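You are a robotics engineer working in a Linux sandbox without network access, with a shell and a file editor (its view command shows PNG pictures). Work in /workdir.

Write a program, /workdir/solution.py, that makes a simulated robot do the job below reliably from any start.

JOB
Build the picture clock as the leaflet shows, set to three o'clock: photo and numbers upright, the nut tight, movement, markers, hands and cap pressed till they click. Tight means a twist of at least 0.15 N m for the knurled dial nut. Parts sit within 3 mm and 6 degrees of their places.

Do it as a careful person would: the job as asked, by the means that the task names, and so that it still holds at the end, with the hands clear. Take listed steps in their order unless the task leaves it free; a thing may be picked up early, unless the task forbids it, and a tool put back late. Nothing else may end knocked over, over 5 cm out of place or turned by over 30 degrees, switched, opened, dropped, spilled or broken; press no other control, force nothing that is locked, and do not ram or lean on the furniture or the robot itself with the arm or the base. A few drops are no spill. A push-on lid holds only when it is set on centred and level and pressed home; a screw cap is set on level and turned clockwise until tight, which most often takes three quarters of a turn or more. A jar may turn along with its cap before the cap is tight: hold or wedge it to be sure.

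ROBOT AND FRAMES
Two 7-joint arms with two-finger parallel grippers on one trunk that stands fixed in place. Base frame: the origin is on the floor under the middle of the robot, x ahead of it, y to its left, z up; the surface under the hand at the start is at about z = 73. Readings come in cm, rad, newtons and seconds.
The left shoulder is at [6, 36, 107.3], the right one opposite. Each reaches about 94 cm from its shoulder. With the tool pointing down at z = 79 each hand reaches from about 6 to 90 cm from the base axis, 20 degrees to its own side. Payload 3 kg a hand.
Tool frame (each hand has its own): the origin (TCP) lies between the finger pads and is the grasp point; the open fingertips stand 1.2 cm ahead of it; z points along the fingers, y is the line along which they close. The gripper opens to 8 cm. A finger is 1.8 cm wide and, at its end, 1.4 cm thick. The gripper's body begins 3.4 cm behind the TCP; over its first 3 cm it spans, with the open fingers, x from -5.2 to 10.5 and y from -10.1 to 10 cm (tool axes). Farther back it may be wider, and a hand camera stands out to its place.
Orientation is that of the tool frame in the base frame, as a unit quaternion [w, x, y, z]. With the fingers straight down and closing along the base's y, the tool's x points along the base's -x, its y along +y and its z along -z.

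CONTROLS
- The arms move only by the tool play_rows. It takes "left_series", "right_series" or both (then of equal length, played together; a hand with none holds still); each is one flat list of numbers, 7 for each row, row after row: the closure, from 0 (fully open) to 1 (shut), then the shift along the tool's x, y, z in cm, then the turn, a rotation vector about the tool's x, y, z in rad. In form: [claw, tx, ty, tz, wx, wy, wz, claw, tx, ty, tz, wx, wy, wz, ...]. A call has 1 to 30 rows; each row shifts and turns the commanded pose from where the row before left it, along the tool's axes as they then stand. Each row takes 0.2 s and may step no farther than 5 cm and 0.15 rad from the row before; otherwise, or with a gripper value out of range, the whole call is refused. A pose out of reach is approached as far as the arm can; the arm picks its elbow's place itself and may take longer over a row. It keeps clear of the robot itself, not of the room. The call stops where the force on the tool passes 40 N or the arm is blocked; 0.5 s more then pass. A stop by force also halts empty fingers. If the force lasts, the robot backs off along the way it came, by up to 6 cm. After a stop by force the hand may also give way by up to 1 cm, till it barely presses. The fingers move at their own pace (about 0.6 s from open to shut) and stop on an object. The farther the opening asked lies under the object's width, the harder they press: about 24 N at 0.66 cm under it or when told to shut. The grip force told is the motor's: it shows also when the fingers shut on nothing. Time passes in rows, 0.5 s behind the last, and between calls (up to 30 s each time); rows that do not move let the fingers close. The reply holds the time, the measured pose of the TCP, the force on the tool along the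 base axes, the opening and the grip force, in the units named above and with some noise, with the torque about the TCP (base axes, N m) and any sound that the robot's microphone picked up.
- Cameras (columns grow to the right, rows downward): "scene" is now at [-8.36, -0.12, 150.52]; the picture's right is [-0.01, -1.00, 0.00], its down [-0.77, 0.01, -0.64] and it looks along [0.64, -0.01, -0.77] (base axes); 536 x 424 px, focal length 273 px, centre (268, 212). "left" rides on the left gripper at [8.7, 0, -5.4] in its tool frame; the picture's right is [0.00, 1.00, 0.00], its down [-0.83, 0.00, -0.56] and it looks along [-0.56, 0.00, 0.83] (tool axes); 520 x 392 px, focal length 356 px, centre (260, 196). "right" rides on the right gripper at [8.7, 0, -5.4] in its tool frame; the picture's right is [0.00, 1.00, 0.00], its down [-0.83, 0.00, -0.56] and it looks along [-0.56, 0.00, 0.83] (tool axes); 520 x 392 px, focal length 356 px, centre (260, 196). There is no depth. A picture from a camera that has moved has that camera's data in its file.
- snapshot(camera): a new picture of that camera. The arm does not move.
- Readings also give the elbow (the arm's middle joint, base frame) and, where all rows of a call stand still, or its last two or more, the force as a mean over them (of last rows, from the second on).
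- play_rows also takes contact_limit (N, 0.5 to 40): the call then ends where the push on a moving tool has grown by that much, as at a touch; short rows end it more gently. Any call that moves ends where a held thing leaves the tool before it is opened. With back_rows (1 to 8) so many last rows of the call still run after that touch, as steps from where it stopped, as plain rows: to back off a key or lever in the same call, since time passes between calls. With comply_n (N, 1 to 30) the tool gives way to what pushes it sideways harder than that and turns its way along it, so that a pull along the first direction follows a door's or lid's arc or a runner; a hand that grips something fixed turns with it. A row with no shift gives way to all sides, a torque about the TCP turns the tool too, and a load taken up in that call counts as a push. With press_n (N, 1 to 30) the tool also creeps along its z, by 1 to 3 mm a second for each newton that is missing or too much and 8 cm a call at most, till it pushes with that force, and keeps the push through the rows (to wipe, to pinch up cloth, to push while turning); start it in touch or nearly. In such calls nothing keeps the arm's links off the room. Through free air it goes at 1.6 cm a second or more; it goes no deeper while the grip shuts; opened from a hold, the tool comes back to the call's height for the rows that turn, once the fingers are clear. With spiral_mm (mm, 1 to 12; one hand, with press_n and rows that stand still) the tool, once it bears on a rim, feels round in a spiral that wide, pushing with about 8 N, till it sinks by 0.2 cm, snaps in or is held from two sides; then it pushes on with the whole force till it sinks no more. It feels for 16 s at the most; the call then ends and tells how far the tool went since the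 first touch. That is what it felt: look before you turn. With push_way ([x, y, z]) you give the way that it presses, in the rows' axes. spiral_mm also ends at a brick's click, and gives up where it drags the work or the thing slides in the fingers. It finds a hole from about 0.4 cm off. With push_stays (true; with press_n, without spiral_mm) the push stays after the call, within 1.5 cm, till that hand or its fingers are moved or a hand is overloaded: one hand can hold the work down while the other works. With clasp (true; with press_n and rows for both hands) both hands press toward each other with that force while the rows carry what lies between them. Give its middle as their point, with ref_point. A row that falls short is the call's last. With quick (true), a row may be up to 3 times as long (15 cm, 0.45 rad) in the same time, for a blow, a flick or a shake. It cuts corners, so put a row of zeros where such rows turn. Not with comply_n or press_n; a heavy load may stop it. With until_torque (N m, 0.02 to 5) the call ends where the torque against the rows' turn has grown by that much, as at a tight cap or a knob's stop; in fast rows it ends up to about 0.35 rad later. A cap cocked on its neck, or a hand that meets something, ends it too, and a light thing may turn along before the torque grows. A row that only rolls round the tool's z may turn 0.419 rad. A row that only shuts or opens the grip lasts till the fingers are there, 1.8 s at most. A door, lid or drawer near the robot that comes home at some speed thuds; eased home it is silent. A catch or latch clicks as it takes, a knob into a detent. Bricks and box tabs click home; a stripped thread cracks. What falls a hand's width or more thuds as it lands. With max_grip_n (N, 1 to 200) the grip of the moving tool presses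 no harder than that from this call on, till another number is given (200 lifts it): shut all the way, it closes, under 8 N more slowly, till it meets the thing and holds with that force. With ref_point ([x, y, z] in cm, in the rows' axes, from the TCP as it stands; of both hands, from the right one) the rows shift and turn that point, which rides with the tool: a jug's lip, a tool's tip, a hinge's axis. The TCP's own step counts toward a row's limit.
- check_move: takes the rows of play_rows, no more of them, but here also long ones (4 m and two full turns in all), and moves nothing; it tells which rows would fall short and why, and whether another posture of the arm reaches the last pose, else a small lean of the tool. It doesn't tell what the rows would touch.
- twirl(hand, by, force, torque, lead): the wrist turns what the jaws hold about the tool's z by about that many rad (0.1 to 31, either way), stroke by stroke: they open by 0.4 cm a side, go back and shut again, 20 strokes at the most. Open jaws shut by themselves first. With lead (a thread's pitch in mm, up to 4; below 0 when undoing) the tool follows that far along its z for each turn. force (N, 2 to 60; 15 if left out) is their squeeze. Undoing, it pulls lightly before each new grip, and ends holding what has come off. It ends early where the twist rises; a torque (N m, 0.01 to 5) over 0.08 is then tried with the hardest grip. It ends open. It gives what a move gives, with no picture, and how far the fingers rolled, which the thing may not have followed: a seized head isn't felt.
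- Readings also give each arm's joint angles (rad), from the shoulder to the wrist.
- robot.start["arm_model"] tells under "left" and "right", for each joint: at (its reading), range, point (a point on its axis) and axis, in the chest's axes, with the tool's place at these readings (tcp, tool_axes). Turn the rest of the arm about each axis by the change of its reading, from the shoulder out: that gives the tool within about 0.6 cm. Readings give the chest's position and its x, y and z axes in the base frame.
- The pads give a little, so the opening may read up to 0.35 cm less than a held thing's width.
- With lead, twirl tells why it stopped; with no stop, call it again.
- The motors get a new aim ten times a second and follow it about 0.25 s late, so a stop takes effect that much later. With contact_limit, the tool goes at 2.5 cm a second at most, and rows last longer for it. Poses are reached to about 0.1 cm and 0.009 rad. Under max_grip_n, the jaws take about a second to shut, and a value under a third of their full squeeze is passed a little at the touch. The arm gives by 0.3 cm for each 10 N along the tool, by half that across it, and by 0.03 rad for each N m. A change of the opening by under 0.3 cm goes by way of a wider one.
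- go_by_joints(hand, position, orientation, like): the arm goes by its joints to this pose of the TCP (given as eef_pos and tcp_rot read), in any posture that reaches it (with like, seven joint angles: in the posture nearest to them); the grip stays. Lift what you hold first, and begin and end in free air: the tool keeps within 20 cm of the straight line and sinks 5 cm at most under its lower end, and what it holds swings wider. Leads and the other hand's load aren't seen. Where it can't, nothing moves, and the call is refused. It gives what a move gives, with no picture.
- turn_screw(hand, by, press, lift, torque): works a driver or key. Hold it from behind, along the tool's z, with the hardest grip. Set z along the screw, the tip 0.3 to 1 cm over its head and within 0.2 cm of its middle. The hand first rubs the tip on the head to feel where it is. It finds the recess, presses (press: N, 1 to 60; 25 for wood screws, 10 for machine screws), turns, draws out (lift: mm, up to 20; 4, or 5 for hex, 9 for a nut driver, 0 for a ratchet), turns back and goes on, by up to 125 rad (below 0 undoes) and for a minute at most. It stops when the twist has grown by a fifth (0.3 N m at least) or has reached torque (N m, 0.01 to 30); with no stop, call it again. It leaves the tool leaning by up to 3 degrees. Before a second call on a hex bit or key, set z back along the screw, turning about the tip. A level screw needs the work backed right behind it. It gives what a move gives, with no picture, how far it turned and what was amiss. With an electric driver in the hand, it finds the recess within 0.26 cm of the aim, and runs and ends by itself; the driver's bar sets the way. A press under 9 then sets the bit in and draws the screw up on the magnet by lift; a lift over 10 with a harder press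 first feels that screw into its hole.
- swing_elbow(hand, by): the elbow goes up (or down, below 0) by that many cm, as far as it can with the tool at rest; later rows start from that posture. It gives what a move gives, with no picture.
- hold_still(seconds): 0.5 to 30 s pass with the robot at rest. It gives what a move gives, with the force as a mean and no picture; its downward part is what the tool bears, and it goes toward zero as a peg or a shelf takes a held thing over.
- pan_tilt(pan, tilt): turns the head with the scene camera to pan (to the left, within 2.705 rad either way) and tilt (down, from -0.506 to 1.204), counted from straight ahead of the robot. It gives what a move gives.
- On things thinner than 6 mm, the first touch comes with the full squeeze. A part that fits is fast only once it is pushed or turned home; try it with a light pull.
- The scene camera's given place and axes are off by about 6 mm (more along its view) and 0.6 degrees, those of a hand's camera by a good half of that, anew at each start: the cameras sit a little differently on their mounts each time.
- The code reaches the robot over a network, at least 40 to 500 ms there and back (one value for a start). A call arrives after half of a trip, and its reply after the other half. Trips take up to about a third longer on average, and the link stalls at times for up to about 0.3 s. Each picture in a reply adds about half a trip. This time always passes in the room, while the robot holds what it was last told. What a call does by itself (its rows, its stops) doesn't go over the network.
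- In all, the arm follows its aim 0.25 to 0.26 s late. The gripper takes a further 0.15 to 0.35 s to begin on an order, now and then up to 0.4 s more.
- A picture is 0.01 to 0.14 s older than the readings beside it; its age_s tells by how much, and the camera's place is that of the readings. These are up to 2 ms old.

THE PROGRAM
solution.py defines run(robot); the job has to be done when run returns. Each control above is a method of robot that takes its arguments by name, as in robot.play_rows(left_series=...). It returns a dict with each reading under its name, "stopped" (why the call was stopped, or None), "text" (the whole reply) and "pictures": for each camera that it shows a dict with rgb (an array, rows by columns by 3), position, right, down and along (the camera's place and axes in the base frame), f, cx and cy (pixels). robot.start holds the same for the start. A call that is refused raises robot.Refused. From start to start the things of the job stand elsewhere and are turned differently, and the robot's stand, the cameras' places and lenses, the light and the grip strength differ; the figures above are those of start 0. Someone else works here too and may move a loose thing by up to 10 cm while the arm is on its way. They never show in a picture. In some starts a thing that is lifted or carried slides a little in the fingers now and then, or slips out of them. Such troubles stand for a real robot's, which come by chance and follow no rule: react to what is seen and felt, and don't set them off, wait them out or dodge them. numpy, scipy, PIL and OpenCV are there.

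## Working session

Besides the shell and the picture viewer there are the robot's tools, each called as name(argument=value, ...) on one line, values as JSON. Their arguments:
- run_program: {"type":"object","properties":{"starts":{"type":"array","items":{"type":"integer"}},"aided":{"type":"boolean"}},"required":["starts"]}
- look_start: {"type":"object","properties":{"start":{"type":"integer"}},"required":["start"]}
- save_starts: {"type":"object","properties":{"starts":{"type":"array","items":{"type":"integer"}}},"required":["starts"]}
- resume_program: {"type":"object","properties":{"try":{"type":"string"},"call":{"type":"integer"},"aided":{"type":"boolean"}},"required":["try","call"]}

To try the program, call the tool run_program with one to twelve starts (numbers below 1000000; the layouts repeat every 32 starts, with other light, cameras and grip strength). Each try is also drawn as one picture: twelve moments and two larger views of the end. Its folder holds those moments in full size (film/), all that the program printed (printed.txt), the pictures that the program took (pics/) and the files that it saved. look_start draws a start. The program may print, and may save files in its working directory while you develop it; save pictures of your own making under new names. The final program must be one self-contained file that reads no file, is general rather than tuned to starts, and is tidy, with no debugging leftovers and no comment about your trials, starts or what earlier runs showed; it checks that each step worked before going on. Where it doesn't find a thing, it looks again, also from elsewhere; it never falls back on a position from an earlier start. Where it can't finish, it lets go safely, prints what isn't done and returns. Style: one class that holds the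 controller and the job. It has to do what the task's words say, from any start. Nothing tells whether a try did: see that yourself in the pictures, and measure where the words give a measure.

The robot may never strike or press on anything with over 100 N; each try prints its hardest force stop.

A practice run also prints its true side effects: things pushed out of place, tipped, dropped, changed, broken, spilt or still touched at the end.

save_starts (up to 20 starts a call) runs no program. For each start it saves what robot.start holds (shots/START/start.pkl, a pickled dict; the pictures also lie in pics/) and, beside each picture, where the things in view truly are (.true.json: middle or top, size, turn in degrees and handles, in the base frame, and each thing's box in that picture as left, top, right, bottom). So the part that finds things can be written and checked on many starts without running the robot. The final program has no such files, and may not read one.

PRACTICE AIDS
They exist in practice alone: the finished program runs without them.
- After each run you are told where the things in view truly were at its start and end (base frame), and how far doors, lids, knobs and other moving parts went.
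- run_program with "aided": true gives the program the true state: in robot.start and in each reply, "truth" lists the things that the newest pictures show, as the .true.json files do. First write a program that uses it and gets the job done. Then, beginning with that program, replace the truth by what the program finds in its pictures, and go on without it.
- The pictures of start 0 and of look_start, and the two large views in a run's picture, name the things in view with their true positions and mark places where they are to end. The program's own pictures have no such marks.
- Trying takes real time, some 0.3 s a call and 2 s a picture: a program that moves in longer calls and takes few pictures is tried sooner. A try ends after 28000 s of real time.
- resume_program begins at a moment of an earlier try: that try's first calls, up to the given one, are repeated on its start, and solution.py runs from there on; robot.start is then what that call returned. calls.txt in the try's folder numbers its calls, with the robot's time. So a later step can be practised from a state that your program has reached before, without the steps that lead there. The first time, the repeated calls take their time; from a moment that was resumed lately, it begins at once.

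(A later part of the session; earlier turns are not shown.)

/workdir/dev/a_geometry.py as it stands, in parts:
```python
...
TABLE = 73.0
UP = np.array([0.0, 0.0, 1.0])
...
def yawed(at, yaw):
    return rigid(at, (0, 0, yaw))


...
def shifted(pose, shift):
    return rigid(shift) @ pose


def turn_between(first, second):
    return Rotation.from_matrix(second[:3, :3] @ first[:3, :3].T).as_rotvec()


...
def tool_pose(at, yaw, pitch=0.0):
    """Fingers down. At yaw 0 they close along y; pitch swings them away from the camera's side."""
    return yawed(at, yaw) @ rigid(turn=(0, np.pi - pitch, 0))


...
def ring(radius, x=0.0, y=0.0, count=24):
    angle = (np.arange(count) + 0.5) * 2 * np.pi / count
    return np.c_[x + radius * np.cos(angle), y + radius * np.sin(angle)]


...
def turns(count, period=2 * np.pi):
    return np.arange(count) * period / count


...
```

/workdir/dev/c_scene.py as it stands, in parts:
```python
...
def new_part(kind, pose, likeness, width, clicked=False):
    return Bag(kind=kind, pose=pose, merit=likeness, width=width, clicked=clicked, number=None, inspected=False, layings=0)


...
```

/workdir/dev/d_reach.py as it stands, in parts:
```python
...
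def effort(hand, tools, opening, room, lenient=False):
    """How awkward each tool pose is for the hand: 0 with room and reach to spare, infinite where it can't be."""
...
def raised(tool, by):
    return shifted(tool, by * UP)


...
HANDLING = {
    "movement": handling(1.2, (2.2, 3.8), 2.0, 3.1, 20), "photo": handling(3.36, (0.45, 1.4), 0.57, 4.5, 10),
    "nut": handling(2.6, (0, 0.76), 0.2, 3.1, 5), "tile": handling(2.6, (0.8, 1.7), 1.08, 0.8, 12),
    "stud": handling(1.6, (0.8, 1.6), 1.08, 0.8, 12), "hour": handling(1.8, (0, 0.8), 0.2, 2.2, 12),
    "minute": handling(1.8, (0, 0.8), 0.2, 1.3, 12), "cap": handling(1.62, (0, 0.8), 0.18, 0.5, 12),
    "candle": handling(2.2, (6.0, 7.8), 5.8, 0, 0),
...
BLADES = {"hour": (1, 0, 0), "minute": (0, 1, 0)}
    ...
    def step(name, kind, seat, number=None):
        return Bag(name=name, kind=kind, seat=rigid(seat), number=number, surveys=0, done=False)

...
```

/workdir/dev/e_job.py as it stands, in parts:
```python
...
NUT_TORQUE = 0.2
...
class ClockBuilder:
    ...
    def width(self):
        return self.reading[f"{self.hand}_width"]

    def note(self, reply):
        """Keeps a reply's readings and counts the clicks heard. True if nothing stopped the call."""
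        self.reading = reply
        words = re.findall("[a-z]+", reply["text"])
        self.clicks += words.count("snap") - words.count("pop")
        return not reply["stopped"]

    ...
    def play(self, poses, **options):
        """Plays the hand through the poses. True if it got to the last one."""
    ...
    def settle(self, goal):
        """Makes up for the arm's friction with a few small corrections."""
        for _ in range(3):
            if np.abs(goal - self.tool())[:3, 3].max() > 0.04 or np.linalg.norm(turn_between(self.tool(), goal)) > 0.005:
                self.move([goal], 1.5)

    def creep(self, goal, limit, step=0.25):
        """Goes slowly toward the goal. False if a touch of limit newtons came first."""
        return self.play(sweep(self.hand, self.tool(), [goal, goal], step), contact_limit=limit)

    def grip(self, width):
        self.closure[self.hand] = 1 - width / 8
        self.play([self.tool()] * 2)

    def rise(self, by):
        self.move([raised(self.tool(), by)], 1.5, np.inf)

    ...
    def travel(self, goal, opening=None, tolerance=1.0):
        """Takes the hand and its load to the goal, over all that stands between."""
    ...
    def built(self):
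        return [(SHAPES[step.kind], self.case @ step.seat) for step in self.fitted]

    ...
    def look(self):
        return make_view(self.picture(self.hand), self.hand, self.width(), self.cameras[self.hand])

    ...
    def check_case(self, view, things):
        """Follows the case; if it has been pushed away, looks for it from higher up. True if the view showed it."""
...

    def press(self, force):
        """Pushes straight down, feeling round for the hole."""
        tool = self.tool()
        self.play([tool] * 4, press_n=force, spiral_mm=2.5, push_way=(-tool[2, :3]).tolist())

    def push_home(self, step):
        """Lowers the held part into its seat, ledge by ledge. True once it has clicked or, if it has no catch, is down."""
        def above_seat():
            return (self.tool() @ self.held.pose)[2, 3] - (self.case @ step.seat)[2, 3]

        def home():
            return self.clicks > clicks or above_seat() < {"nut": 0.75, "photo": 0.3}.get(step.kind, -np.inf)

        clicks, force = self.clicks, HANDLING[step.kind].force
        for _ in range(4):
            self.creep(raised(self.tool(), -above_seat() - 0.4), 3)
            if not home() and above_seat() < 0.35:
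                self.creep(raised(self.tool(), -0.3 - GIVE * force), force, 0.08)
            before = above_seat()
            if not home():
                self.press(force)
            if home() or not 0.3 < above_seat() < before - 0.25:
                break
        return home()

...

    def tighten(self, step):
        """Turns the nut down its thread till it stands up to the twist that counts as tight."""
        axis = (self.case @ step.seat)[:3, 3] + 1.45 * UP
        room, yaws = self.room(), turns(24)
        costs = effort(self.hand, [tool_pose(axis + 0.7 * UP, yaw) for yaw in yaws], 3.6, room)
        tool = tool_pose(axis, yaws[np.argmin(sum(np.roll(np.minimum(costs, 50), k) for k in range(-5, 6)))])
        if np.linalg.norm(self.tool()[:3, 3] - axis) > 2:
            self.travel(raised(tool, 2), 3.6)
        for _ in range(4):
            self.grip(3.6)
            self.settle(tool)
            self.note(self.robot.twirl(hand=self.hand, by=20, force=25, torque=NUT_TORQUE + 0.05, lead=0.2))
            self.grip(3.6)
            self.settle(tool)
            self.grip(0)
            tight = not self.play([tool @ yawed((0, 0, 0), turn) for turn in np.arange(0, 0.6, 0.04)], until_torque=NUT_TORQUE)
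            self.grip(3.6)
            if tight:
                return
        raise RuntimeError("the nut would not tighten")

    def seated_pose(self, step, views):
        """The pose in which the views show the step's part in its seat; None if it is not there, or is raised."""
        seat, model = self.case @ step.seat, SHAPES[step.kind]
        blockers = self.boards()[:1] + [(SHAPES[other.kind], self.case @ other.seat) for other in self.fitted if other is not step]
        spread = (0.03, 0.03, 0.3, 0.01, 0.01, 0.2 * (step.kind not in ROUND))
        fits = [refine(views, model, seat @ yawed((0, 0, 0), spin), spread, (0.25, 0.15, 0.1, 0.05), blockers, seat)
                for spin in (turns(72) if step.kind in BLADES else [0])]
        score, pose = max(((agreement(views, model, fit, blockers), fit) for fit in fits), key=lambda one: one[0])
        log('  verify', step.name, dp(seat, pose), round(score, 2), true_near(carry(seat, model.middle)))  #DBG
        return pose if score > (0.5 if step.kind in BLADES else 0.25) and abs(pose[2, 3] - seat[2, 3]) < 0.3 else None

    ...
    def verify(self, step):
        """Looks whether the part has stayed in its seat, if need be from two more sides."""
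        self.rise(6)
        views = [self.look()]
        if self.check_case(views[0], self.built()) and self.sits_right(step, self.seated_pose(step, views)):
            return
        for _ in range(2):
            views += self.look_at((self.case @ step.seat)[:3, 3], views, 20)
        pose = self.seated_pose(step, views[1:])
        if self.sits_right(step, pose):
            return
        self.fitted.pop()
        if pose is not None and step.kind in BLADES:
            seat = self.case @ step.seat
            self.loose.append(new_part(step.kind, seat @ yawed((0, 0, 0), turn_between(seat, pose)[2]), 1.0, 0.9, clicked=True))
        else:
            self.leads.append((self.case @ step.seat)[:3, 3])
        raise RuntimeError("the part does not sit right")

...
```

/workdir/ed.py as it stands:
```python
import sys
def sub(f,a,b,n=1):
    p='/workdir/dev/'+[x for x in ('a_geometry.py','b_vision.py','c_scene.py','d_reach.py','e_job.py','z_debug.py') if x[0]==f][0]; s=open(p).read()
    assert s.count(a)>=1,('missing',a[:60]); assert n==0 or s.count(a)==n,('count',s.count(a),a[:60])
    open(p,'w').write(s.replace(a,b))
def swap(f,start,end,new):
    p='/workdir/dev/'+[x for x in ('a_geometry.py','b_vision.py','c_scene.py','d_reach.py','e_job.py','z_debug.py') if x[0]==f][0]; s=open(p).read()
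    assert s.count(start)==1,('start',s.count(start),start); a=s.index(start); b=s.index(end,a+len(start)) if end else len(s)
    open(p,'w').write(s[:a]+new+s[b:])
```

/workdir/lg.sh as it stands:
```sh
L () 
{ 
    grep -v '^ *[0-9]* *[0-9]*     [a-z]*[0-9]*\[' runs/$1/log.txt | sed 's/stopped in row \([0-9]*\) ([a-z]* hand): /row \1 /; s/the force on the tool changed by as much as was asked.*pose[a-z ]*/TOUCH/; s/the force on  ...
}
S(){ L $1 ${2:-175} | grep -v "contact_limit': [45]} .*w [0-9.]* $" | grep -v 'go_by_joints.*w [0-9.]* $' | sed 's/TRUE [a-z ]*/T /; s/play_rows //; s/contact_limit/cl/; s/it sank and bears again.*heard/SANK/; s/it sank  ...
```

```bash
cd /workdir; . lg.sh; L 033_start146 200 | sed -n '/STEP hour hand/,$p' | grep -v "go_by_joints\|  case \|fits " | head -90; echo; L 033_start144 220 | grep -v "go_by_joints\|calib" | sed -n '/STEP nut/,$p' | head -110
```

```text
 173    473 STEP hour hand real 569 cpu 60
 174    473   choose hour[71.30 -38.44 73.00 h87.7 l0.0] m0.72 right    final cost 1.4 open 3.0 [71.16 -38.29 74.40 y-47 p-0] -> [64.67 -21.45 79.00 y139 p-0]
 177    484     play_rows {'contact_limit': 5} pos [71.19, -38.29, 77.02] F [0.4, -0.3, 0.5] w 3.03 
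 178    484   inspect True hour[71.32 -38.44 73.00 h87.4 l0.0] m0.83 d[ 0.02 -0.    0.  ] r[ 0.    0.   -0.31] TRUE short hour hand [71.5, -36.8, 73.4] y88.0 t0
 179    488     play_rows {'contact_limit': 4} pos [71.22, -38.3, 74.45] F [1.3, 0.3, 0.4] w 3.03 
 183    494   picked w 1.68 elbow [33.71, -33.38, 124.26] [0.141, 0.777, -0.185, 1.768, 0.216, 0.621, 0.663]
 186    503   hold d[-0.19  0.03 -0.01] r[ 0.06 -0.23 -4.22] agr 0.38->0.74 mid [ 65.04 -22.8   84.19] [64.41 -21.27 83.80 h-67.5 l0.4] TRUE short hour hand [65.1, -22.8, 84.2] y-67.0 t1
 190    508   hold d[-0.04  0.03  0.04] r[ 0.01  0.42 -0.04] agr 0.58->0.72 mid [ 64.97 -22.85  80.83] [64.45 -21.28 80.43 h-71.6 l0.2] TRUE short hour hand [65.1, -22.9, 80.9] y-71.0 t1
 193    518     play_rows {'contact_limit': 3} pos [64.83, -21.51, 79.03] F [1.2, 0.0, -2.9] w 1.68 row 14 TOUCH: snap
 193    518   home True [-0.00 -0.05 4.57 h14.3 l0.1] seat [0.00 0.00 4.60 h0.0 l0.0]
 196    522   verify hour hand d[ 0.    0.01 -0.05] r[-0.03  0.08 14.19] 0.72 TRUE short hour hand [65.1, -22.9, 78.0] y-71.0 t0
 204    538   verify hour hand d[ 0.   -0.02  0.05] r[ 0.07  0.08 14.36] 0.67 TRUE short hour hand [65.1, -22.9, 78.0] y-71.0 t0
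 204    538 !! Setback: the part does not sit right
 204    538 FREE
 205    543 STEP hour hand real 653 cpu 70
 206    543   choose hour[64.49 -21.32 77.60 h-71.3 l0.0] m1.00 right ROOM   final cost -0.0 open 3.0 [64.49 -21.32 79.00 y109 p-0] -> [64.49 -21.32 79.00 y94 p-0]
 209    552     play_rows {'contact_limit': 5} pos [64.49, -21.29, 81.64] F [0.8, 0.1, 0.8] w 2.98 
 210    552   inspect True hour[64.50 -21.32 77.60 h-71.0 l0.0] m0.81 d[0.   0.01 0.  ] r[0.  0.  0.3] TRUE knurled dial nut [64.6, -21.3, 77.1] y-115.0 t0
 214    561     play_rows {'contact_limit': 4} pos [64.52, -21.39, 78.92] F [-1.1, -0.3, 0.2] w 2.98 
 219    570     play_rows {'contact_limit': 25} pos [64.53, -21.3, 80.0] F [-0.8, -0.2, -0.2] w 1.65  heard: pop
 220    572   picked w 1.65 elbow [29.12, -33.31, 130.06] [0.049, 0.543, 0.195, 2.012, -0.169, 0.599, -1.541]
 222    574   hold d[-0.02  0.06  0.03] r[-0.    0.23  0.44] agr 0.34->0.77 mid [ 64.52 -22.91  84.21] [64.41 -21.27 83.80 h-86.0 l0.5] TRUE short hour hand [64.6, -23.0, 84.2] y-86.0 t0
 226    580   hold d[-0.04 -0.01  0.03] r[ 0.01  0.63 -0.13] agr 0.77->0.81 mid [ 64.53 -22.94  80.87] [64.41 -21.29 80.45 h-85.8 l0.6] TRUE short hour hand [64.6, -23.0, 80.9] y-86.0 t0
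 230    588     play_rows {'contact_limit': 3} pos [64.46, -21.28, 79.82] F [0.1, 0.2, 0.7] w 1.65 row 11 TOUCH
 231    590     play_rows {'press_n': 12, 'spiral_mm': 2.5} pos [64.48, -21.28, 79.04] F [0.4, 0.0, -0.1] w 1.65 row 3 it sank and bears again, or is held from two sides; the commanded pose is now t h
 231    590   home True [-0.08 0.04 4.50 h0.4 l0.4] seat [0.00 0.00 4.60 h0.0 l0.0]
 234    594   verify hour hand d[-0.    0.01 -0.09] r[-0.03  0.05  0.76] 0.73 TRUE short hour hand [64.6, -23.0, 78.0] y-85.0 t0
 234    594 STEP minute hand real 702 cpu 75
 235    594   choose minute[78.07 -55.59 73.00 h79.0 l0.0] m0.69 right    final cost 0.3 open 3.0 [78.07 -55.59 74.40 y-41 p-0] -> [64.41 -21.36 79.90 y154 p-0]
 238    608     play_rows {'contact_limit': 5} pos [78.15, -55.54, 76.91] F [-0.2, -0.6, 0.4] w 2.96 
 239    608   inspect True minute[78.11 -55.63 73.00 h79.0 l0.0] m0.83 d[ 0.04 -0.04  0.  ] r[ 0.    0.   -0.07] TRUE long minute hand [75.6, -55.1, 73.4] y79.0 t0
 242    615     play_rows {'contact_limit': 4} pos [78.15, -55.59, 74.33] F [-1.3, 1.3, 0.0] w 2.96 
 247    622   picked w 1.63 elbow [37.0, -40.69, 115.67] [-0.077, 1.063, -0.272, 1.23, 0.311, 0.894, 0.302]
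 249    628   hold d[-0.1   0.05  0.07] r[-0.03  0.46  0.29] agr 0.57->0.75 mid [ 66.97 -21.92  84.16] [64.39 -21.30 83.73 h-103.5 l0.6] TRUE long minute hand [67.0, -21.9, 84.1] y-103.0 t1
 253    634   hold d[-0.09 -0.02  0.03] r[-0.    0.35  0.24] agr 0.58->0.79 mid [ 66.96 -21.94  80.93] [64.37 -21.33 80.52 h-103.2 l0.3] TRUE long minute hand [67.0, -21.9, 80.9] y-102.0 t1
 257    643     play_rows {'contact_limit': 3} pos [64.57, -21.46, 80.07] F [0.0, 0.3, -1.8] w 1.63 row 10 TOUCH: snap
 257    643   home True [-0.03 0.01 5.53 h-17.0 l0.2] seat [0.00 0.00 5.50 h0.0 l0.0]
 260    647   verify minute hand d[ 0.    0.01 -0.09] r[  0.09   0.01 -15.81] 0.74 TRUE long minute hand [67.1, -21.9, 78.9] y-102.0 t0
 266    660   verify minute hand d[0.02 0.01 0.04] r[ -0.08   0.04 -15.83] 0.72 TRUE long minute hand [67.1, -21.9, 78.9] y-102.0 t0
 266    660 !! Setback: the part does not sit right
 266    660 FREE
 267    664 STEP minute hand real 781 cpu 83
 270    672   choose minute[64.37 -21.38 78.50 h-101.6 l0.0] m1.00 right ROOM   final cost 0.3 open 3.0 [64.37 -21.38 79.90 y123 p-0] -> [64.37 -21.38 79.90 y139 p-0]
 273    680     play_rows {'contact_limit': 5} pos [64.4, -21.31, 82.48] F [0.5, -0.2, -0.3] w 3.01 
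 274    680   inspect True minute[64.43 -21.41 78.50 h-101.5 l0.0] m0.75 d[ 0.06 -0.03  0.  ] r[0.   0.   0.09] TRUE knurled dial nut [64.5, -21.4, 77.1] y-115.0 t0
 278    688     play_rows {'contact_limit': 4} pos [64.37, -21.42, 79.8] F [0.0, 0.3, 0.3] w 3.01 
 283    698     play_rows {'contact_limit': 25} pos [64.42, -21.36, 80.87] F [-0.1, 0.6, 0.1] w 1.69  heard: pop
 284    699   picked w 1.69 elbow [28.28, -33.01, 130.6] [0.082, 0.518, 0.162, 2.016, -0.143, 0.618, -1.815]
 286    702   hold d[-0.04  0.02  0.05] r[-0.02  0.11  0.65] agr 0.42->0.87 mid [ 66.92 -21.22  84.11] [64.27 -21.37 83.71 h-86.8 l0.4] TRUE long minute hand [67.0, -21.3, 84.2] y-87.0 t0
 290    708   hold d[-0.01 -0.02  0.02] r[ 0.03  0.1  -0.07] agr 0.81->0.87 mid [ 66.91 -21.19  80.84] [64.26 -21.39 80.46 h-85.7 l0.5] TRUE long minute hand [67.0, -21.3, 80.9] y-86.0 t1
 294    716     play_rows {'contact_limit': 3} pos [64.37, -21.42, 79.93] F [0.2, 0.0, -3.0] w 1.69 row 10 TOUCH: snap
 294    716   home True [-0.04 -0.00 5.45 h0.1 l0.2] seat [0.00 0.00 5.50 h0.0 l0.0]
 297    719   verify minute hand d[ 0.    0.01 -0.07] r[0.11 0.05 0.58] 0.72 TRUE long minute hand [67.1, -21.3, 78.9] y-86.0 t0
 297    719 STEP cap real 849 cpu 88
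 298    719   choose cap[40.39 -31.28 73.00 h0.6 l0.0] m0.70 right    final cost 0.0 open 2.8 [40.39 -31.28 74.38 y91 p-0] -> [64.34 -21.45 80.68 y124 p-0]
 301    730     play_rows {'contact_limit': 5} pos [40.43, -31.24, 76.9] F [0.1, 0.8, -0.4] w 2.83 
 302    730   inspect True cap[40.42 -31.29 73.00 h0.6 l0.0] m0.77 d[ 0.02 -0.01  0.  ] r[0. 0. 0.] TRUE domed center cap [40.5, -31.3, 73.6] y4.0 t0
 306    739     play_rows {'contact_limit': 4} pos [40.46, -31.32, 74.39] F [0.6, -0.6, -0.3] w 2.83 
 311    746   picked w 1.5 elbow [22.16, -34.47, 135.59] [0.075, 0.264, 0.026, 2.836, -0.138, 0.044, -1.347]
 313    750   hold d[-0.14  0.04  0.01] r[ 0.01 -0.11 -0.73] agr 0.22->0.76 mid [ 64.18 -21.32  84.45] [64.18 -21.32 83.90 h34.9 l0.5] TRUE domed center cap [64.3, -21.4, 84.5] y38.0 t0
 317    756   hold d[0.05 0.01 0.01] r[-0.   -0.12  0.07] agr 0.47->0.78 mid [ 64.38 -21.4   81.05] [64.37 -21.40 80.50 h33.8 l0.3] TRUE domed center cap [64.5, -21.4, 81.1] y37.0 t0
 321    763     play_rows {'contact_limit': 3} pos [64.36, -21.39, 80.83] F [0.2, -0.4, 1.1] w 1.5 row 7 TOUCH
 322    766     play_rows {'contact_limit': 12} pos [64.4, -21.41, 80.71] F [-1.1, -0.8, -0.4] w 1.5 row 10 TOUCH: snap
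 322    766   home True [0.01 0.01 6.29 h119.6 l0.1] seat [0.00 0.00 6.30 h0.0 l0.0]
 325    770   verify cap d[ 0.    0.01 -0.03] r[-0.06 -0.04 -0.  ] 0.68 TRUE domed center cap [64.4, -21.5, 79.9] y37.0 t0
 325    770 !! The clock is built and set to three o'clock.
 330    782 END 264 MB real 913 cpu 92

 157    259 STEP nut real 329 cpu 65
 158    259   choose nut[33.89 -32.46 73.00 h0.8 l0.0] m0.59 right    final cost 1.1 open 3.8 [33.89 -32.46 74.55 y1 p11] -> [58.93 -23.29 78.25 y29 p11]
 161    268     play_rows {'contact_limit': 5} pos [33.91, -32.54, 77.15] F [0.6, 0.2, -0.1] w 3.76 
 162    268   inspect True nut[33.90 -32.54 73.00 h0.8 l0.0] m0.80 d[ 0.01 -0.08  0.  ] r[0. 0. 0.] TRUE knurled dial nut [34.0, -32.6, 73.4] y24.0 t0
 163    271     play_rows {'contact_limit': 4} pos [33.97, -32.57, 74.52] F [-0.2, 0.5, -0.5] w 3.76 
 168    277   picked w 2.41 elbow [19.41, -33.62, 137.19] [0.253, 0.175, -0.091, 2.918, 0.19, 0.258, -0.044]
 170    280   fits 0.78 d[-0.05  0.02 -0.01] r[ 0.02 -0.06  0.19] 0.68 d[ 0.03  0.03 -0.07] r[0.18 0.69 0.14] 0.59
 170    280   hold d[-0.05  0.02 -0.01] r[ 0.02 -0.06  0.19] agr 0.56->0.78 mid [ 59.04 -23.19  84.13] [59.05 -23.19 83.73 h28.4 l0.2] TRUE knurled dial nut [59.1, -23.2, 84.1] y52.0 t0
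 170    280   case [58.94 -23.31 73.00 h-91.3 l0.0] d[ 0.01 -0.02  0.  ] r agr 0.76
 174    284   fits 0.72 d[-0.    0.01 -0.03] r[0.02 0.12 0.54] 0.62 d[ 0.03  0.02 -0.04] r[0.32 0.58 0.12] 0.56
 174    284   hold d[-0.    0.01 -0.03] r[0.02 0.12 0.54] agr 0.67->0.72 mid [ 58.96 -23.4   80.97] [58.96 -23.40 80.57 h27.8 l0.4] TRUE knurled dial nut [59.0, -23.4, 80.9] y52.0 t0
 174    284   case [58.94 -23.30 73.00 h-91.2 l0.0] d[-0.    0.01  0.  ] r agr 0.81
 178    291     play_rows {'contact_limit': 3} pos [58.85, -23.34, 79.02] F [0.4, 0.0, 0.1] w 2.42 row 14 TOUCH
 179    309     play_rows {'press_n': 5, 'spiral_mm': 2.5} pos [58.29, -23.52, 78.76] F [3.2, 3.9, 4.5] w 2.42 
 179    309   home True [0.15 -0.57 4.28 h119.8 l0.8] seat [0.00 0.00 3.70 h0.0 l0.0]
 185    382     twirl {'by': 20, 'force': 25, 'torque': 0.25, 'lead': 0.2} pos [58.52, -23.56, 78.05] F [-0.5, -0.8, 0.2] w 3.97 
 185    382       ['fingers rolled: 18.85']
 191    395     play_rows {'until_torque': 0.2} pos [58.99, -23.39, 78.08] F [2.7, -3.0, -0.2] w 2.46 
 197    467     twirl {'by': 20, 'force': 25, 'torque': 0.25, 'lead': 0.2} pos [58.44, -23.63, 77.96] F [0.3, -0.1, 0.5] w 3.99 
 197    467       ['fingers rolled: 19.024']
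 203    477     play_rows {'until_torque': 0.2} pos [58.63, -23.52, 78.26] F [1.5, -2.9, 0.5] w 2.46 
 209    561     twirl {'by': 20, 'force': 25, 'torque': 0.25, 'lead': 0.2} pos [58.13, -23.75, 78.71] F [0.2, -0.1, 0.1] w 0.01 the grip shut on nothing
 209    561       ['fingers rolled: 11.362']
 214    568     play_rows {} pos [58.76, -23.01, 78.72] F [-1.2, -1.8, -1.4] w 0.01 row 1 the force on the tool passed its limit at 46 N (the readings are from after the
 215    572     play_rows {'until_torque': 0.2} pos [58.92, -22.99, 78.69] F [-0.1, -0.5, 4.3] w 0.01 
 221    581     twirl {'by': 20, 'force': 25, 'torque': 0.25, 'lead': 0.2} pos [58.88, -23.26, 78.14] F [0.0, -0.1, -0.3] w 0.0 the jaws are shut, and hold nothing
 221    581       ['fingers rolled: 0.0']
 225    588     play_rows {'until_torque': 0.2} pos [59.01, -23.27, 78.06] F [-0.2, 0.0, 0.4] w 0.01 
 226    589 !! Setback: the nut would not tighten
 226    589 FREE
 227    591 STEP nut real 742 cpu 69
 236    603     twirl {'by': 20, 'force': 25, 'torque': 0.25, 'lead': 0.2} pos [58.94, -23.33, 78.15] F [0.3, -0.8, 0.6] w 0.0 the jaws are shut, and hold nothing
 236    603       ['fingers rolled: 0.0']
 239    609     play_rows {'until_torque': 0.2} pos [58.93, -23.39, 78.23] F [0.2, 0.4, -0.4] w 0.01 
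 245    618     twirl {'by': 20, 'force': 25, 'torque': 0.25, 'lead': 0.2} pos [58.91, -23.23, 78.19] F [0.3, -0.1, -0.3] w 0.0 the jaws are shut, and hold nothing
 245    618       ['fingers rolled: 0.0']
 251    627     play_rows {'until_torque': 0.2} pos [58.91, -23.23, 78.12] F [-0.3, 1.0, -0.6] w 0.0 
 257    636     twirl {'by': 20, 'force': 25, 'torque': 0.25, 'lead': 0.2} pos [58.91, -23.33, 78.14] F [0.5, -0.1, 0.2] w 0.01 the jaws are shut, and hold nothing
 257    636       ['fingers rolled: 0.0']
 260    642     play_rows {'until_torque': 0.2} pos [58.93, -23.37, 78.16] F [0.8, -0.4, 0.7] w 0.0 
 266    651     twirl {'by': 20, 'force': 25, 'torque': 0.25, 'lead': 0.2} pos [58.95, -23.32, 78.14] F [-1.4, -0.7, -0.2] w 0.0 the jaws are shut, and hold nothing
 266    651       ['fingers rolled: 0.0']
 269    657     play_rows {'until_torque': 0.2} pos [58.95, -23.31, 78.19] F [-0.4, 0.3, 0.1] w 0.02 
 270    659 !! Setback: the nut would not tighten
 270    659 FREE
 271    660 STEP nut real 817 cpu 70
 280    673     twirl {'by': 20, 'force': 25, 'torque': 0.25, 'lead': 0.2} pos [58.96, -23.41, 78.11] F [-0.3, 0.6, 0.6] w 0.0 the jaws are shut, and hold nothing
 280    673       ['fingers rolled: 0.0']
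 286    682     play_rows {'until_torque': 0.2} pos [58.97, -23.21, 78.08] F [0.3, -0.9, 0.0] w 0.0 
 292    691     twirl {'by': 20, 'force': 25, 'torque': 0.25, 'lead': 0.2} pos [58.96, -23.28, 78.15] F [-0.1, 0.2, -1.2] w 0.0 the jaws are shut, and hold nothing
 292    691       ['fingers rolled: 0.0']
 296    698     play_rows {'until_torque': 0.2} pos [58.98, -23.25, 78.06] F [0.3, 0.5, 0.1] w 0.01 
 302    708     twirl {'by': 20, 'force': 25, 'torque': 0.25, 'lead': 0.2} pos [58.87, -23.21, 78.12] F [-0.3, -0.5, -0.6] w 0.0 the jaws are shut, and hold nothing
 302    708       ['fingers rolled: 0.0']
 308    716     play_rows {'until_torque': 0.2} pos [58.91, -23.28, 78.13] F [0.3, 0.1, -0.3] w 0.0 
 314    726     twirl {'by': 20, 'force': 25, 'torque': 0.25, 'lead': 0.2} pos [59.0, -23.3, 78.1] F [-0.6, -0.2, 0.9] w 0.01 the jaws are shut, and hold nothing
 314    726       ['fingers rolled: 0.0']
 320    734     play_rows {'until_torque': 0.2} pos [58.92, -23.34, 78.23] F [0.2, 0.7, 0.4] w 0.0 
 321    736 !! Setback: the nut would not tighten
 321    736 FREE
 322    737 STEP nut real 877 cpu 70
 331    750     twirl {'by': 20, 'force': 25, 'torque': 0.25, 'lead': 0.2} pos [58.93, -23.31, 78.18] F [-0.2, 0.3, 0.3] w 0.0 the jaws are shut, and hold nothing
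 331    750       ['fingers rolled: 0.0']
 334    756     play_rows {'until_torque': 0.2} pos [58.96, -23.32, 78.26] F [0.7, 0.0, 0.4] w 0.0 
 340    765     twirl {'by': 20, 'force': 25, 'torque': 0.25, 'lead': 0.2} pos [58.89, -23.28, 78.12] F [0.1, 0.9, 0.1] w 0.0 the jaws are shut, and hold nothing
 340    765       ['fingers rolled: 0.0']
 346    773     play_rows {'until_torque': 0.2} pos [58.95, -23.27, 78.22] F [0.7, 0.7, 0.0] w 0.0 
 352    782     twirl {'by': 20, 'force': 25, 'torque': 0.25, 'lead': 0.2} pos [58.96, -23.31, 78.16] F [-0.9, -0.4, -0.1] w 0.0 the jaws are shut, and hold nothing
 352    782       ['fingers rolled: 0.0']
 355    788     play_rows {'until_torque': 0.2} pos [58.88, -23.41, 78.14] F [-0.5, -0.1, 0.7] w 0.0 
 361    798     twirl {'by': 20, 'force': 25, 'torque': 0.25, 'lead': 0.2} pos [58.92, -23.39, 78.14] F [-0.1, -0.1, 0.4] w 0.0 the jaws are shut, and hold nothing
 361    798       ['fingers rolled: 0.0']
 365    804     play_rows {'until_torque': 0.2} pos [59.02, -23.41, 78.16] F [0.8, 0.1, 0.0] w 0.0 
 366    806 !! Setback: the nut would not tighten
 366    806 FREE
 367    807 STEP nut real 932 cpu 70
 376    820     twirl {'by': 20, 'force': 25, 'torque': 0.25, 'lead': 0.2} pos [59.0, -23.29, 78.18] F [0.6, -0.3, 0.0] w 0.01 the jaws are shut, and hold nothing
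 376    820       ['fingers rolled: 0.0']
 381    828     play_rows {'until_torque': 0.2} pos [58.94, -23.25, 78.22] F [-0.8, 0.2, 0.1] w 0.0 
 387    837     twirl {'by': 20, 'force': 25, 'torque': 0.25, 'lead': 0.2} pos [59.01, -23.25, 78.13] F [-0.8, 0.3, -0.3] w 0.02 the jaws are shut, and hold nothing
 387    837       ['fingers rolled: 0.0']
 393    846     play_rows {'until_torque': 0.2} pos [58.91, -23.15, 78.22] F [1.0, 0.5, 0.0] w 0.03 
 399    855     twirl {'by': 20, 'force': 25, 'torque': 0.25, 'lead': 0.2} pos [58.9, -23.21, 78.11] F [-0.1, -0.1, 0.1] w 0.02 the jaws are shut, and hold nothing
 399    855       ['fingers rolled: 0.0']
 405    864     play_rows {'until_torque': 0.2} pos [58.93, -23.4, 78.14] F [-0.6, 0.1, -1.0] w 0.02 
 411    873     twirl {'by': 20, 'force': 25, 'torque': 0.25, 'lead': 0.2} pos [58.94, -23.28, 78.12] F [0.1, 0.3, 0.8] w 0.01 the jaws are shut, and hold nothing
 411    873       ['fingers rolled: 0.0']
 414    879     play_rows {'until_torque': 0.2} pos [58.92, -23.35, 78.16] F [0.2, 0.4, -0.1] w 0.0 
 415    881 !! Setback: the nut would not tighten
 415    881 !! Gave up on nut: it failed too often. Not done: nut, hour hand, minute hand, cap.
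 420    888 END 265 MB real 1015 cpu 71
```

```bash
cd /workdir; . lg.sh; for r in $(ls runs | grep "^02[6-9]\|^03[23]"); do echo -n "$r: "; S $r 400 | sed -n '/STEP nut/,/STEP tile\|STEP hour/p' | awk '/hold d/{z=$0} /cl.: 3}|press_n|twirl|rolled|until_torque|home/{print}' | sed 's/^ *[0-9]* *[0-9]* *//; s/pos \[[-0-9.]*, [-0-9.]*, /z/; s/\] F.*\] w [0-9.]*//; s/{.by.*}//; s/{.press_n.*}/PRESS/; s/{.cl.: 3}/C/; s/{.until.*}/UT/; s/seat.*//; s/row [0-9]* //; s/the twist.*/TW/; s/the torque.*/TQ/; s/ h[-0-9.]* l[0-9.]*//; s/fingers rolled: //' | cut -c1-45 | head -9 | tr '\n' '|'; echo; done
```

```text
026_start83: 
027_start104: C z78.64 TOUCH|home True [-0.02 -0.01 4.33] |twirl  z77.92 |['18.675']|UT z78.19 |twirl  z77.91 |['18.675']|UT z78.21 TQ|
027_start67: C z78.82 TOUCH|home True [0.04 0.10 4.30] |twirl  z77.98 |['18.675']|UT z78.15 |twirl  z78.06 |['18.675']|UT z78.09 TQ|
027_start70: C z78.99 TOUCH|PRESS z78.65 |home True [0.14 -0.36 4.23] |twirl  z77.97 |['18.675']|UT z78.11 |twirl  z77.91 |['18.675']|UT z78.15 TQ|
027_start71: C z78.69 TOUCH|home True [0.00 -0.02 4.31] |twirl  z77.94 |['18.675']|UT z78.11 |twirl  z78.03 |['18.675']|UT z78.08 TQ|
027_start92: C z79.03 TOUCH|PRESS z78.65 SANK|home True [-0.16 -0.25 4.36] |twirl  z77.91 |['18.85']|UT z78.13 |twirl  z77.93 |['18.85']|UT z78.19 TQ|
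027_start94: C z78.64 TOUCH|home True [-0.09 0.11 4.29] |twirl  z78.02 |['18.675']|UT z78.11 |twirl  z77.99 |['18.675']|UT z78.18 |twirl  z78.13 TW|
027_start95: C z78.65 TOUCH|home True [-0.02 -0.01 4.29] |twirl  z77.93 |['18.675']|UT z78.08 |twirl  z77.93 |['18.675']|UT z78.22 TQ|
028_start104: C z78.75 TOUCH|home True [0.07 0.08 4.27] |twirl  z77.93 |['18.675']|UT z78.18 |twirl  z77.93 |['18.675']|UT z78.12 TQ|
028_start43: C z78.72 TOUCH|home True [0.02 -0.05 4.28] |twirl  z78.02 |['18.675']|UT z78.2 |twirl  z78.11 |['18.675']|UT z78.11 TQ|
028_start46: C z78.92 TOUCH|PRESS z78.67 SANK|home True [-0.10 0.20 4.27] |twirl  z77.93 |['18.85']|UT z78.13 |twirl  z77.98 TW|['18.204']|UT z78.18 TQ|
028_start54: C z78.61 TOUCH|home True [-0.08 0.02 4.31] |twirl  z77.99 |['18.675']|UT z78.2 |twirl  z77.94 |['18.675']|UT z78.14 TQ|
028_start61: C z78.64 TOUCH|home True [0.05 0.01 4.26] |twirl  z77.94 |['18.85']|UT z78.19 |twirl  z77.97 |['18.972']|UT z78.2 TQ|
028_start67: C z78.63 TOUCH|home True [0.03 -0.05 4.33] |twirl  z77.95 |['18.675']|UT z78.18 |twirl  z77.97 |['18.675']|UT z78.15 TQ|
028_start88: C z78.96 TOUCH|PRESS z78.69 |home True [-0.00 -0.68 4.27] |twirl  z77.91 |['18.675']|UT z78.17 |twirl  z77.91 |['18.675']|UT z78.05 |
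028_start94: C z78.9 TOUCH|PRESS z78.69 SANK|home True [0.02 -0.05 4.32] |twirl  z78.03 |['18.675']|UT z78.09 |twirl  z77.92 |['18.675']|UT z78.16 TQ|
029_start128: C z78.64 TOUCH|home True [0.01 0.03 4.28] |twirl  z77.95 |['18.675']|UT z78.17 |twirl  z77.93 |['18.675']|UT z78.14 TQ|
029_start129: C z78.71 TOUCH|home True [-0.00 -0.05 4.22] |twirl  z78.01 |['18.5']|UT z78.15 |twirl  z77.93 |['18.5']|UT z78.11 |twirl  z78.21 |
029_start130: C z78.65 TOUCH|home True [0.06 -0.05 4.31] |twirl  z77.93 |['18.675']|UT z78.17 |twirl  z78.02 |['18.675']|UT z78.13 TQ|
029_start132: C z78.7 TOUCH|home True [0.02 -0.04 4.31] |twirl  z77.92 |['18.675']|UT z78.18 |twirl  z77.92 |['18.675']|UT z78.14 TQ|
029_start133: C z78.67 TOUCH|home True [0.05 0.05 4.24] |twirl  z78.04 |['18.85']|UT z77.99 |twirl  z77.97 |['15.359']|UT z78.04 |twirl  z78.09 TW|
029_start137: C z78.72 TOUCH|home True [0.06 -0.03 4.32] |twirl  z78.01 |['18.675']|UT z78.14 |twirl  z77.97 TW|['18.029']|UT z78.15 TQ|
029_start138: C z78.66 TOUCH|home True [-0.02 -0.03 4.31] |twirl  z77.99 |['18.5']|UT z78.07 |twirl  z78.03 |['18.5']|UT z78.17 TQ|
029_start141: C z78.68 TOUCH|home True [-0.02 0.04 4.27] |twirl  z77.94 |['18.675']|UT z78.14 |twirl  z77.94 |['18.675']|UT z78.17 TQ|
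029_start143: C z78.65 TOUCH|home True [0.04 0.03 4.29] |twirl  z77.97 |['18.85']|UT z78.15 |twirl  z77.95 |['18.85']|UT z78.15 TQ|
029_start145: C z78.64 TOUCH|home True [0.00 0.02 4.28] |twirl  z77.93 |['18.675']|UT z78.12 |twirl  z77.96 |['18.675']|UT z78.11 TQ|
029_start46: C z78.66 TOUCH|home True [-0.03 -0.04 4.35] |twirl  z77.92 |['18.85']|UT z78.23 |twirl  z77.91 |['18.85']|UT z78.16 TQ|
032_start144: 
032_start146: C z78.59 TOUCH|home True [0.04 -0.01 4.29] |twirl  z77.98 |['18.85']|UT z78.22 |twirl  z77.95 |['18.85']|UT z78.04 |twirl  z78.07 TW|
033_start144: C z79.02 TOUCH|PRESS z78.76 |home True [0.15 -0.57 4.28] |twirl  z78.05 |['18.85']|UT z78.08 |twirl  z77.96 |['19.024']|UT z78.26 |
033_start146: C z78.65 TOUCH|home True [-0.01 -0.04 4.30] |twirl  z78.01 |['18.85']|UT z78.09 |twirl  z78.08 |['18.85']|UT z78.13 TQ|grep: runs/026_start83/log.txt: No such file or directory
```

```bash
cd /workdir; python - <<'E'
from ed import *
swap('e','    def press(self, force):','    def push_home(self, step):','''    def press(self, kind):
        """Pushes straight down, feeling round for the hole. The nut sinks too little for that to be felt, and is rubbed round once."""
        tool = self.tool()
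        push = dict(press_n=HANDLING[kind].force, push_way=(-tool[2, :3]).tolist())
        if kind == "nut":
            self.play([tool] * 3 + [shifted(tool, (x, y, 0)) for x, y in ring(0.2, count=16)] + [tool], **push)
        else:
            self.play([tool] * 4, spiral_mm=2.5, **push)

''')
sub('e','                self.press(force)','                self.press(step.kind)')
swap('e','    def tighten(self, step):','    def seated_pose(self','''    def straddle_nut(self, step):
        """Looks where the case is now and sets the open fingers round the nut. Returns the tool's pose there."""
        self.rise(TABLE + 8.5 - self.tool()[2, 3])
        self.check_case(self.look(), self.built())
        axis, yaws, room = (self.case @ step.seat)[:3, 3] + 1.45 * UP, turns(24), self.room()
        costs = effort(self.hand, [tool_pose(axis + 0.7 * UP, yaw) for yaw in yaws], 3.8, room)
        tool = tool_pose(axis, yaws[np.argmin(sum(np.roll(np.minimum(costs, 50), k) for k in range(-5, 6)))])
        self.travel(raised(tool, 2), 3.8)
        self.settle(raised(tool, 2))
        if not self.creep(tool, 5, 0.4):
            raise RuntimeError("the fingers did not get round the nut")
        self.settle(tool)
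        return tool

    def tighten(self, step):
        """Turns the nut down its thread till it stands up to the twist that counts as tight."""
        for _ in range(5):
            self.straddle_nut(step)
            self.note(self.robot.twirl(hand=self.hand, by=20, force=25, torque=NUT_TORQUE + 0.05, lead=0.2))
            self.grip(3.8)
            tool = self.straddle_nut(step)
            self.grip(0)
            if abs(self.width() - HANDLING["nut"].width) > 0.5:
                self.grip(3.8)
                self.unfit(step)
                raise RuntimeError("the nut is not on its thread")
            self.play([tool @ yawed((0, 0, 0), turn) for turn in np.arange(0, 0.6, 0.04)], until_torque=NUT_TORQUE)
            tight = "torque" in (self.reading["stopped"] or "")
            self.grip(3.8)
            if tight:
                return
        raise RuntimeError("the nut would not tighten")

    def unfit(self, step):
        """Notes that the step's part is not in its seat after all, and has to be looked for there."""
        self.fitted.remove(step)
        self.leads.append((self.case @ step.seat)[:3, 3])

''')
sub('e','''        self.fitted.pop()
        if pose is not None and step.kind in BLADES:
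            seat = self.case @ step.seat
            self.loose.append(new_part(step.kind, seat @ yawed((0, 0, 0), turn_between(seat, pose)[2]), 1.0, 0.9, clicked=True))
        else:
            self.leads.append((self.case @ step.seat)[:3, 3])
        raise''','''        self.unfit(step)
        if pose is not None and step.kind in BLADES:
            seat, self.leads = self.case @ step.seat, []
            self.loose.append(new_part(step.kind, seat @ yawed((0, 0, 0), turn_between(seat, pose)[2]), 1.0, 0.9, clicked=True))
        raise''')
E
grep -n "TQ\|torque against\|until_torque" runs/029_start128/log.txt | cut -c1-250; . lg.sh; L 029_start141 230 | awk '$1>=255 && $1<=345' | grep -v "  case \|fits " | head -70
```

```text
75: 161    358     play_rows {'until_torque': 0.2} pos [66.61, -3.53, 78.17] F [1.0, 0.4, -2.8] w 2.46 
78: 172    442     play_rows {'until_torque': 0.2} pos [66.59, -3.48, 78.14] F [-1.1, 1.2, -0.1] w 2.47 stopped in row 2 (right hand): the torque grew by the amount asked; the commanded pose is now the measured one
 256    609   hold d[ 0.02 -0.01  0.01] r[ 0.01 -0.06 -0.1 ] agr 0.77->0.87 mid [ 68.05 -26.23  78.14] [68.04 -26.23 77.30 h-89.0 l0.3] TRUE number three tile [68.1, -26.4, 78.3] y-89.0 t1
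 259    615     play_rows {'contact_limit': 3} pos [68.16, -26.24, 78.8] F [-0.2, 1.5, 0.9] w 2.5 row 7 TOUCH
 260    619     play_rows {'press_n': 12, 'spiral_mm': 2.5} pos [68.1, -26.21, 78.15] F [0.0, 2.2, 0.4] w 2.5 row 3 it sank and bears again, or is held from two sides; the commanded pose is now t heard: snap
 260    619   home True [7.66 -0.04 2.68 h-0.3 l0.7] seat [7.80 0.00 2.80 h0.0 l0.0]
 263    622   verify tile 3 d[-0.   -0.   -0.04] r[ 0.52 -0.03 -0.76] 0.83 TRUE number three tile [68.1, -26.2, 76.7] y-90.0 t0
 263    622 STEP tile 12 real 744 cpu 85
 267    632   choose tile12[85.81 4.42 73.00 h140.1 l0.0] m0.57 left    aside cost 4.9 open 3.8 [85.81 4.42 75.56 y-40 p-29] -> [39.40 5.40 75.56 y-40 p-29]
 270    639     play_rows {'contact_limit': 5} pos [86.08, 4.37, 78.14] F [0.8, 0.1, 0.0] w 3.8 
 271    639   inspect True tile12[85.97 4.43 73.00 h140.0 l0.0] m0.75 d[0.16 0.01 0.  ] r[ 0.    0.   -0.11] TRUE number twelve tile [85.9, 4.5, 73.8] y140.0 t0
 275    647     play_rows {'contact_limit': 4} pos [85.95, 4.48, 75.61] F [1.0, 0.7, -0.4] w 3.8 
 280    654   picked w 2.51 elbow [37.2, 25.9, 107.72] [0.258, 1.312, 0.195, 0.88, 0.035, 0.497, -0.466]
 280    654   lay [39.40 5.40 73.00 h140.1 l0.0]
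 282    659   hold d[-0.08  0.03 -0.01] r[ 0.01 -0.11  0.47] agr 0.43->0.74 mid [39.46  5.37 76.92] [39.47 5.37 76.08 h139.6 l0.2] TRUE number twelve tile [39.3, 5.5, 76.9] y140.0 t0
 283    661 !! Setback: the arm fell short
 283    661 FREE
 284    663   lay [39.40 5.40 73.00 h140.0 l0.1]
 286    665   hold d[-0.01  0.    0.01] r[ 0.01 -0.08  0.03] agr 0.75->0.75 mid [39.43  5.35 76.74] [39.43 5.35 75.91 h140.1 l0.2] TRUE number twelve tile [39.3, 5.5, 76.8] y140.0 t0
 287    667 !! Setback: the arm fell short
 287    667 FREE
 288    668   lay [39.40 5.40 73.00 h140.0 l0.2]
 290    670   hold d[-0.04 -0.   -0.02] r[-0.    0.02  0.07] agr 0.58->0.74 mid [39.38  5.37 76.65] [39.37 5.37 75.81 h140.0 l0.3] TRUE number twelve tile [39.2, 5.5, 76.6] y140.0 t0
 291    672 !! Setback: the arm fell short
 291    672 FREE
 292    674   lay [39.40 5.40 73.00 h140.0 l0.1]
 294    676   hold d[ 0.   -0.02 -0.01] r[-0.01  0.04 -0.11] agr 0.74->0.76 mid [39.42  5.37 76.69] [39.42 5.37 75.86 h140.0 l0.2] TRUE number twelve tile [39.3, 5.5, 76.7] y140.0 t0
 295    678 !! Setback: the arm fell short
 295    678 FREE
 296    680   lay [39.40 5.40 73.00 h140.0 l0.2]
 298    682   hold d[ 0.04  0.02 -0.02] r[0.01 0.09 0.43] agr 0.71->0.77 mid [39.33  5.42 76.73] [39.33 5.43 75.89 h139.6 l0.4] TRUE number twelve tile [39.2, 5.5, 76.7] y140.0 t0
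 299    684 !! Setback: the arm fell short
 299    684 FREE
 300    686   lay [39.40 5.40 73.01 h139.6 l0.4]
 302    688   hold d[-0.02  0.01 -0.01] r[ 0.01 -0.05 -0.25] agr 0.71->0.76 mid [39.45  5.31 76.82] [39.45 5.31 75.99 h140.0 l0.1] TRUE number twelve tile [39.3, 5.4, 76.8] y140.0 t0
 303    690 !! Setback: the arm fell short
 303    690 FREE
 304    692   lay [39.40 5.40 73.00 h140.0 l0.0]
 306    694   hold d[ 0.09 -0.02 -0.01] r[-0.01  0.09 -0.23] agr 0.48->0.78 mid [39.37  5.45 76.72] [39.37 5.45 75.89 h140.1 l0.4] TRUE number twelve tile [39.3, 5.5, 76.7] y140.0 t0
 310    702     play_rows {'contact_limit': 2} pos [39.62, 5.11, 76.24] F [0.0, -1.1, 0.2] w 2.51 
 312    705 STEP tile 12 real 806 cpu 89
 316    714   choose tile12[39.55 5.18 73.00 h140.1 l0.0] m0.75 right    final cost 0.5 open 3.8 [39.55 5.18 75.28 y-130 p-0] -> [75.72 -18.35 78.08 y1 p-0]
 318    721   inspect None tile12[39.22 5.00 73.00 h141.1 l0.0] m0.22 d[-0.33 -0.18  0.  ] r[0.   0.   0.98] TRUE number twelve tile [38.7, 5.9, 73.9] y140.0 t48
 318    721 !! Setback: the part is not where it was
 318    721 FREE
 319    724 STEP tile 12 real 817 cpu 89
 319    724   search [39.22  5.   74.25]
 327    745     new ['tile12[39.10 5.43 73.44 h139.8 l48.7] m0.68'] gone []
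 331    757   choose tile12[39.10 5.43 73.44 h139.8 l48.7] m0.68 left    aside cost 1.9 open 3.8 [38.24 6.17 74.61 y-40 p-23] -> [39.53 5.38 74.63 y-10 p26]
 334    764     play_rows {'contact_limit': 5} pos [38.36, 6.27, 77.26] F [-0.3, 0.7, 0.9] w 3.83 
 335    764   inspect True tile12[39.17 5.52 73.44 h140.0 l48.7] m0.73 d[0.06 0.09 0.  ] r[ 0.  -0.   0.3] TRUE number twelve tile [38.7, 5.9, 73.9] y140.0 t48
 339    772     play_rows {'contact_limit': 4} pos [38.25, 6.2, 74.61] F [-0.7, 0.4, -0.1] w 3.83 
 344    779   picked w 2.53 elbow [20.13, 19.62, 131.46] [0.939, 0.483, -0.213, 2.721, -0.159, -0.454, 0.234]
 344    779   lay [39.40 5.40 73.00 h169.8 l0.0]
```

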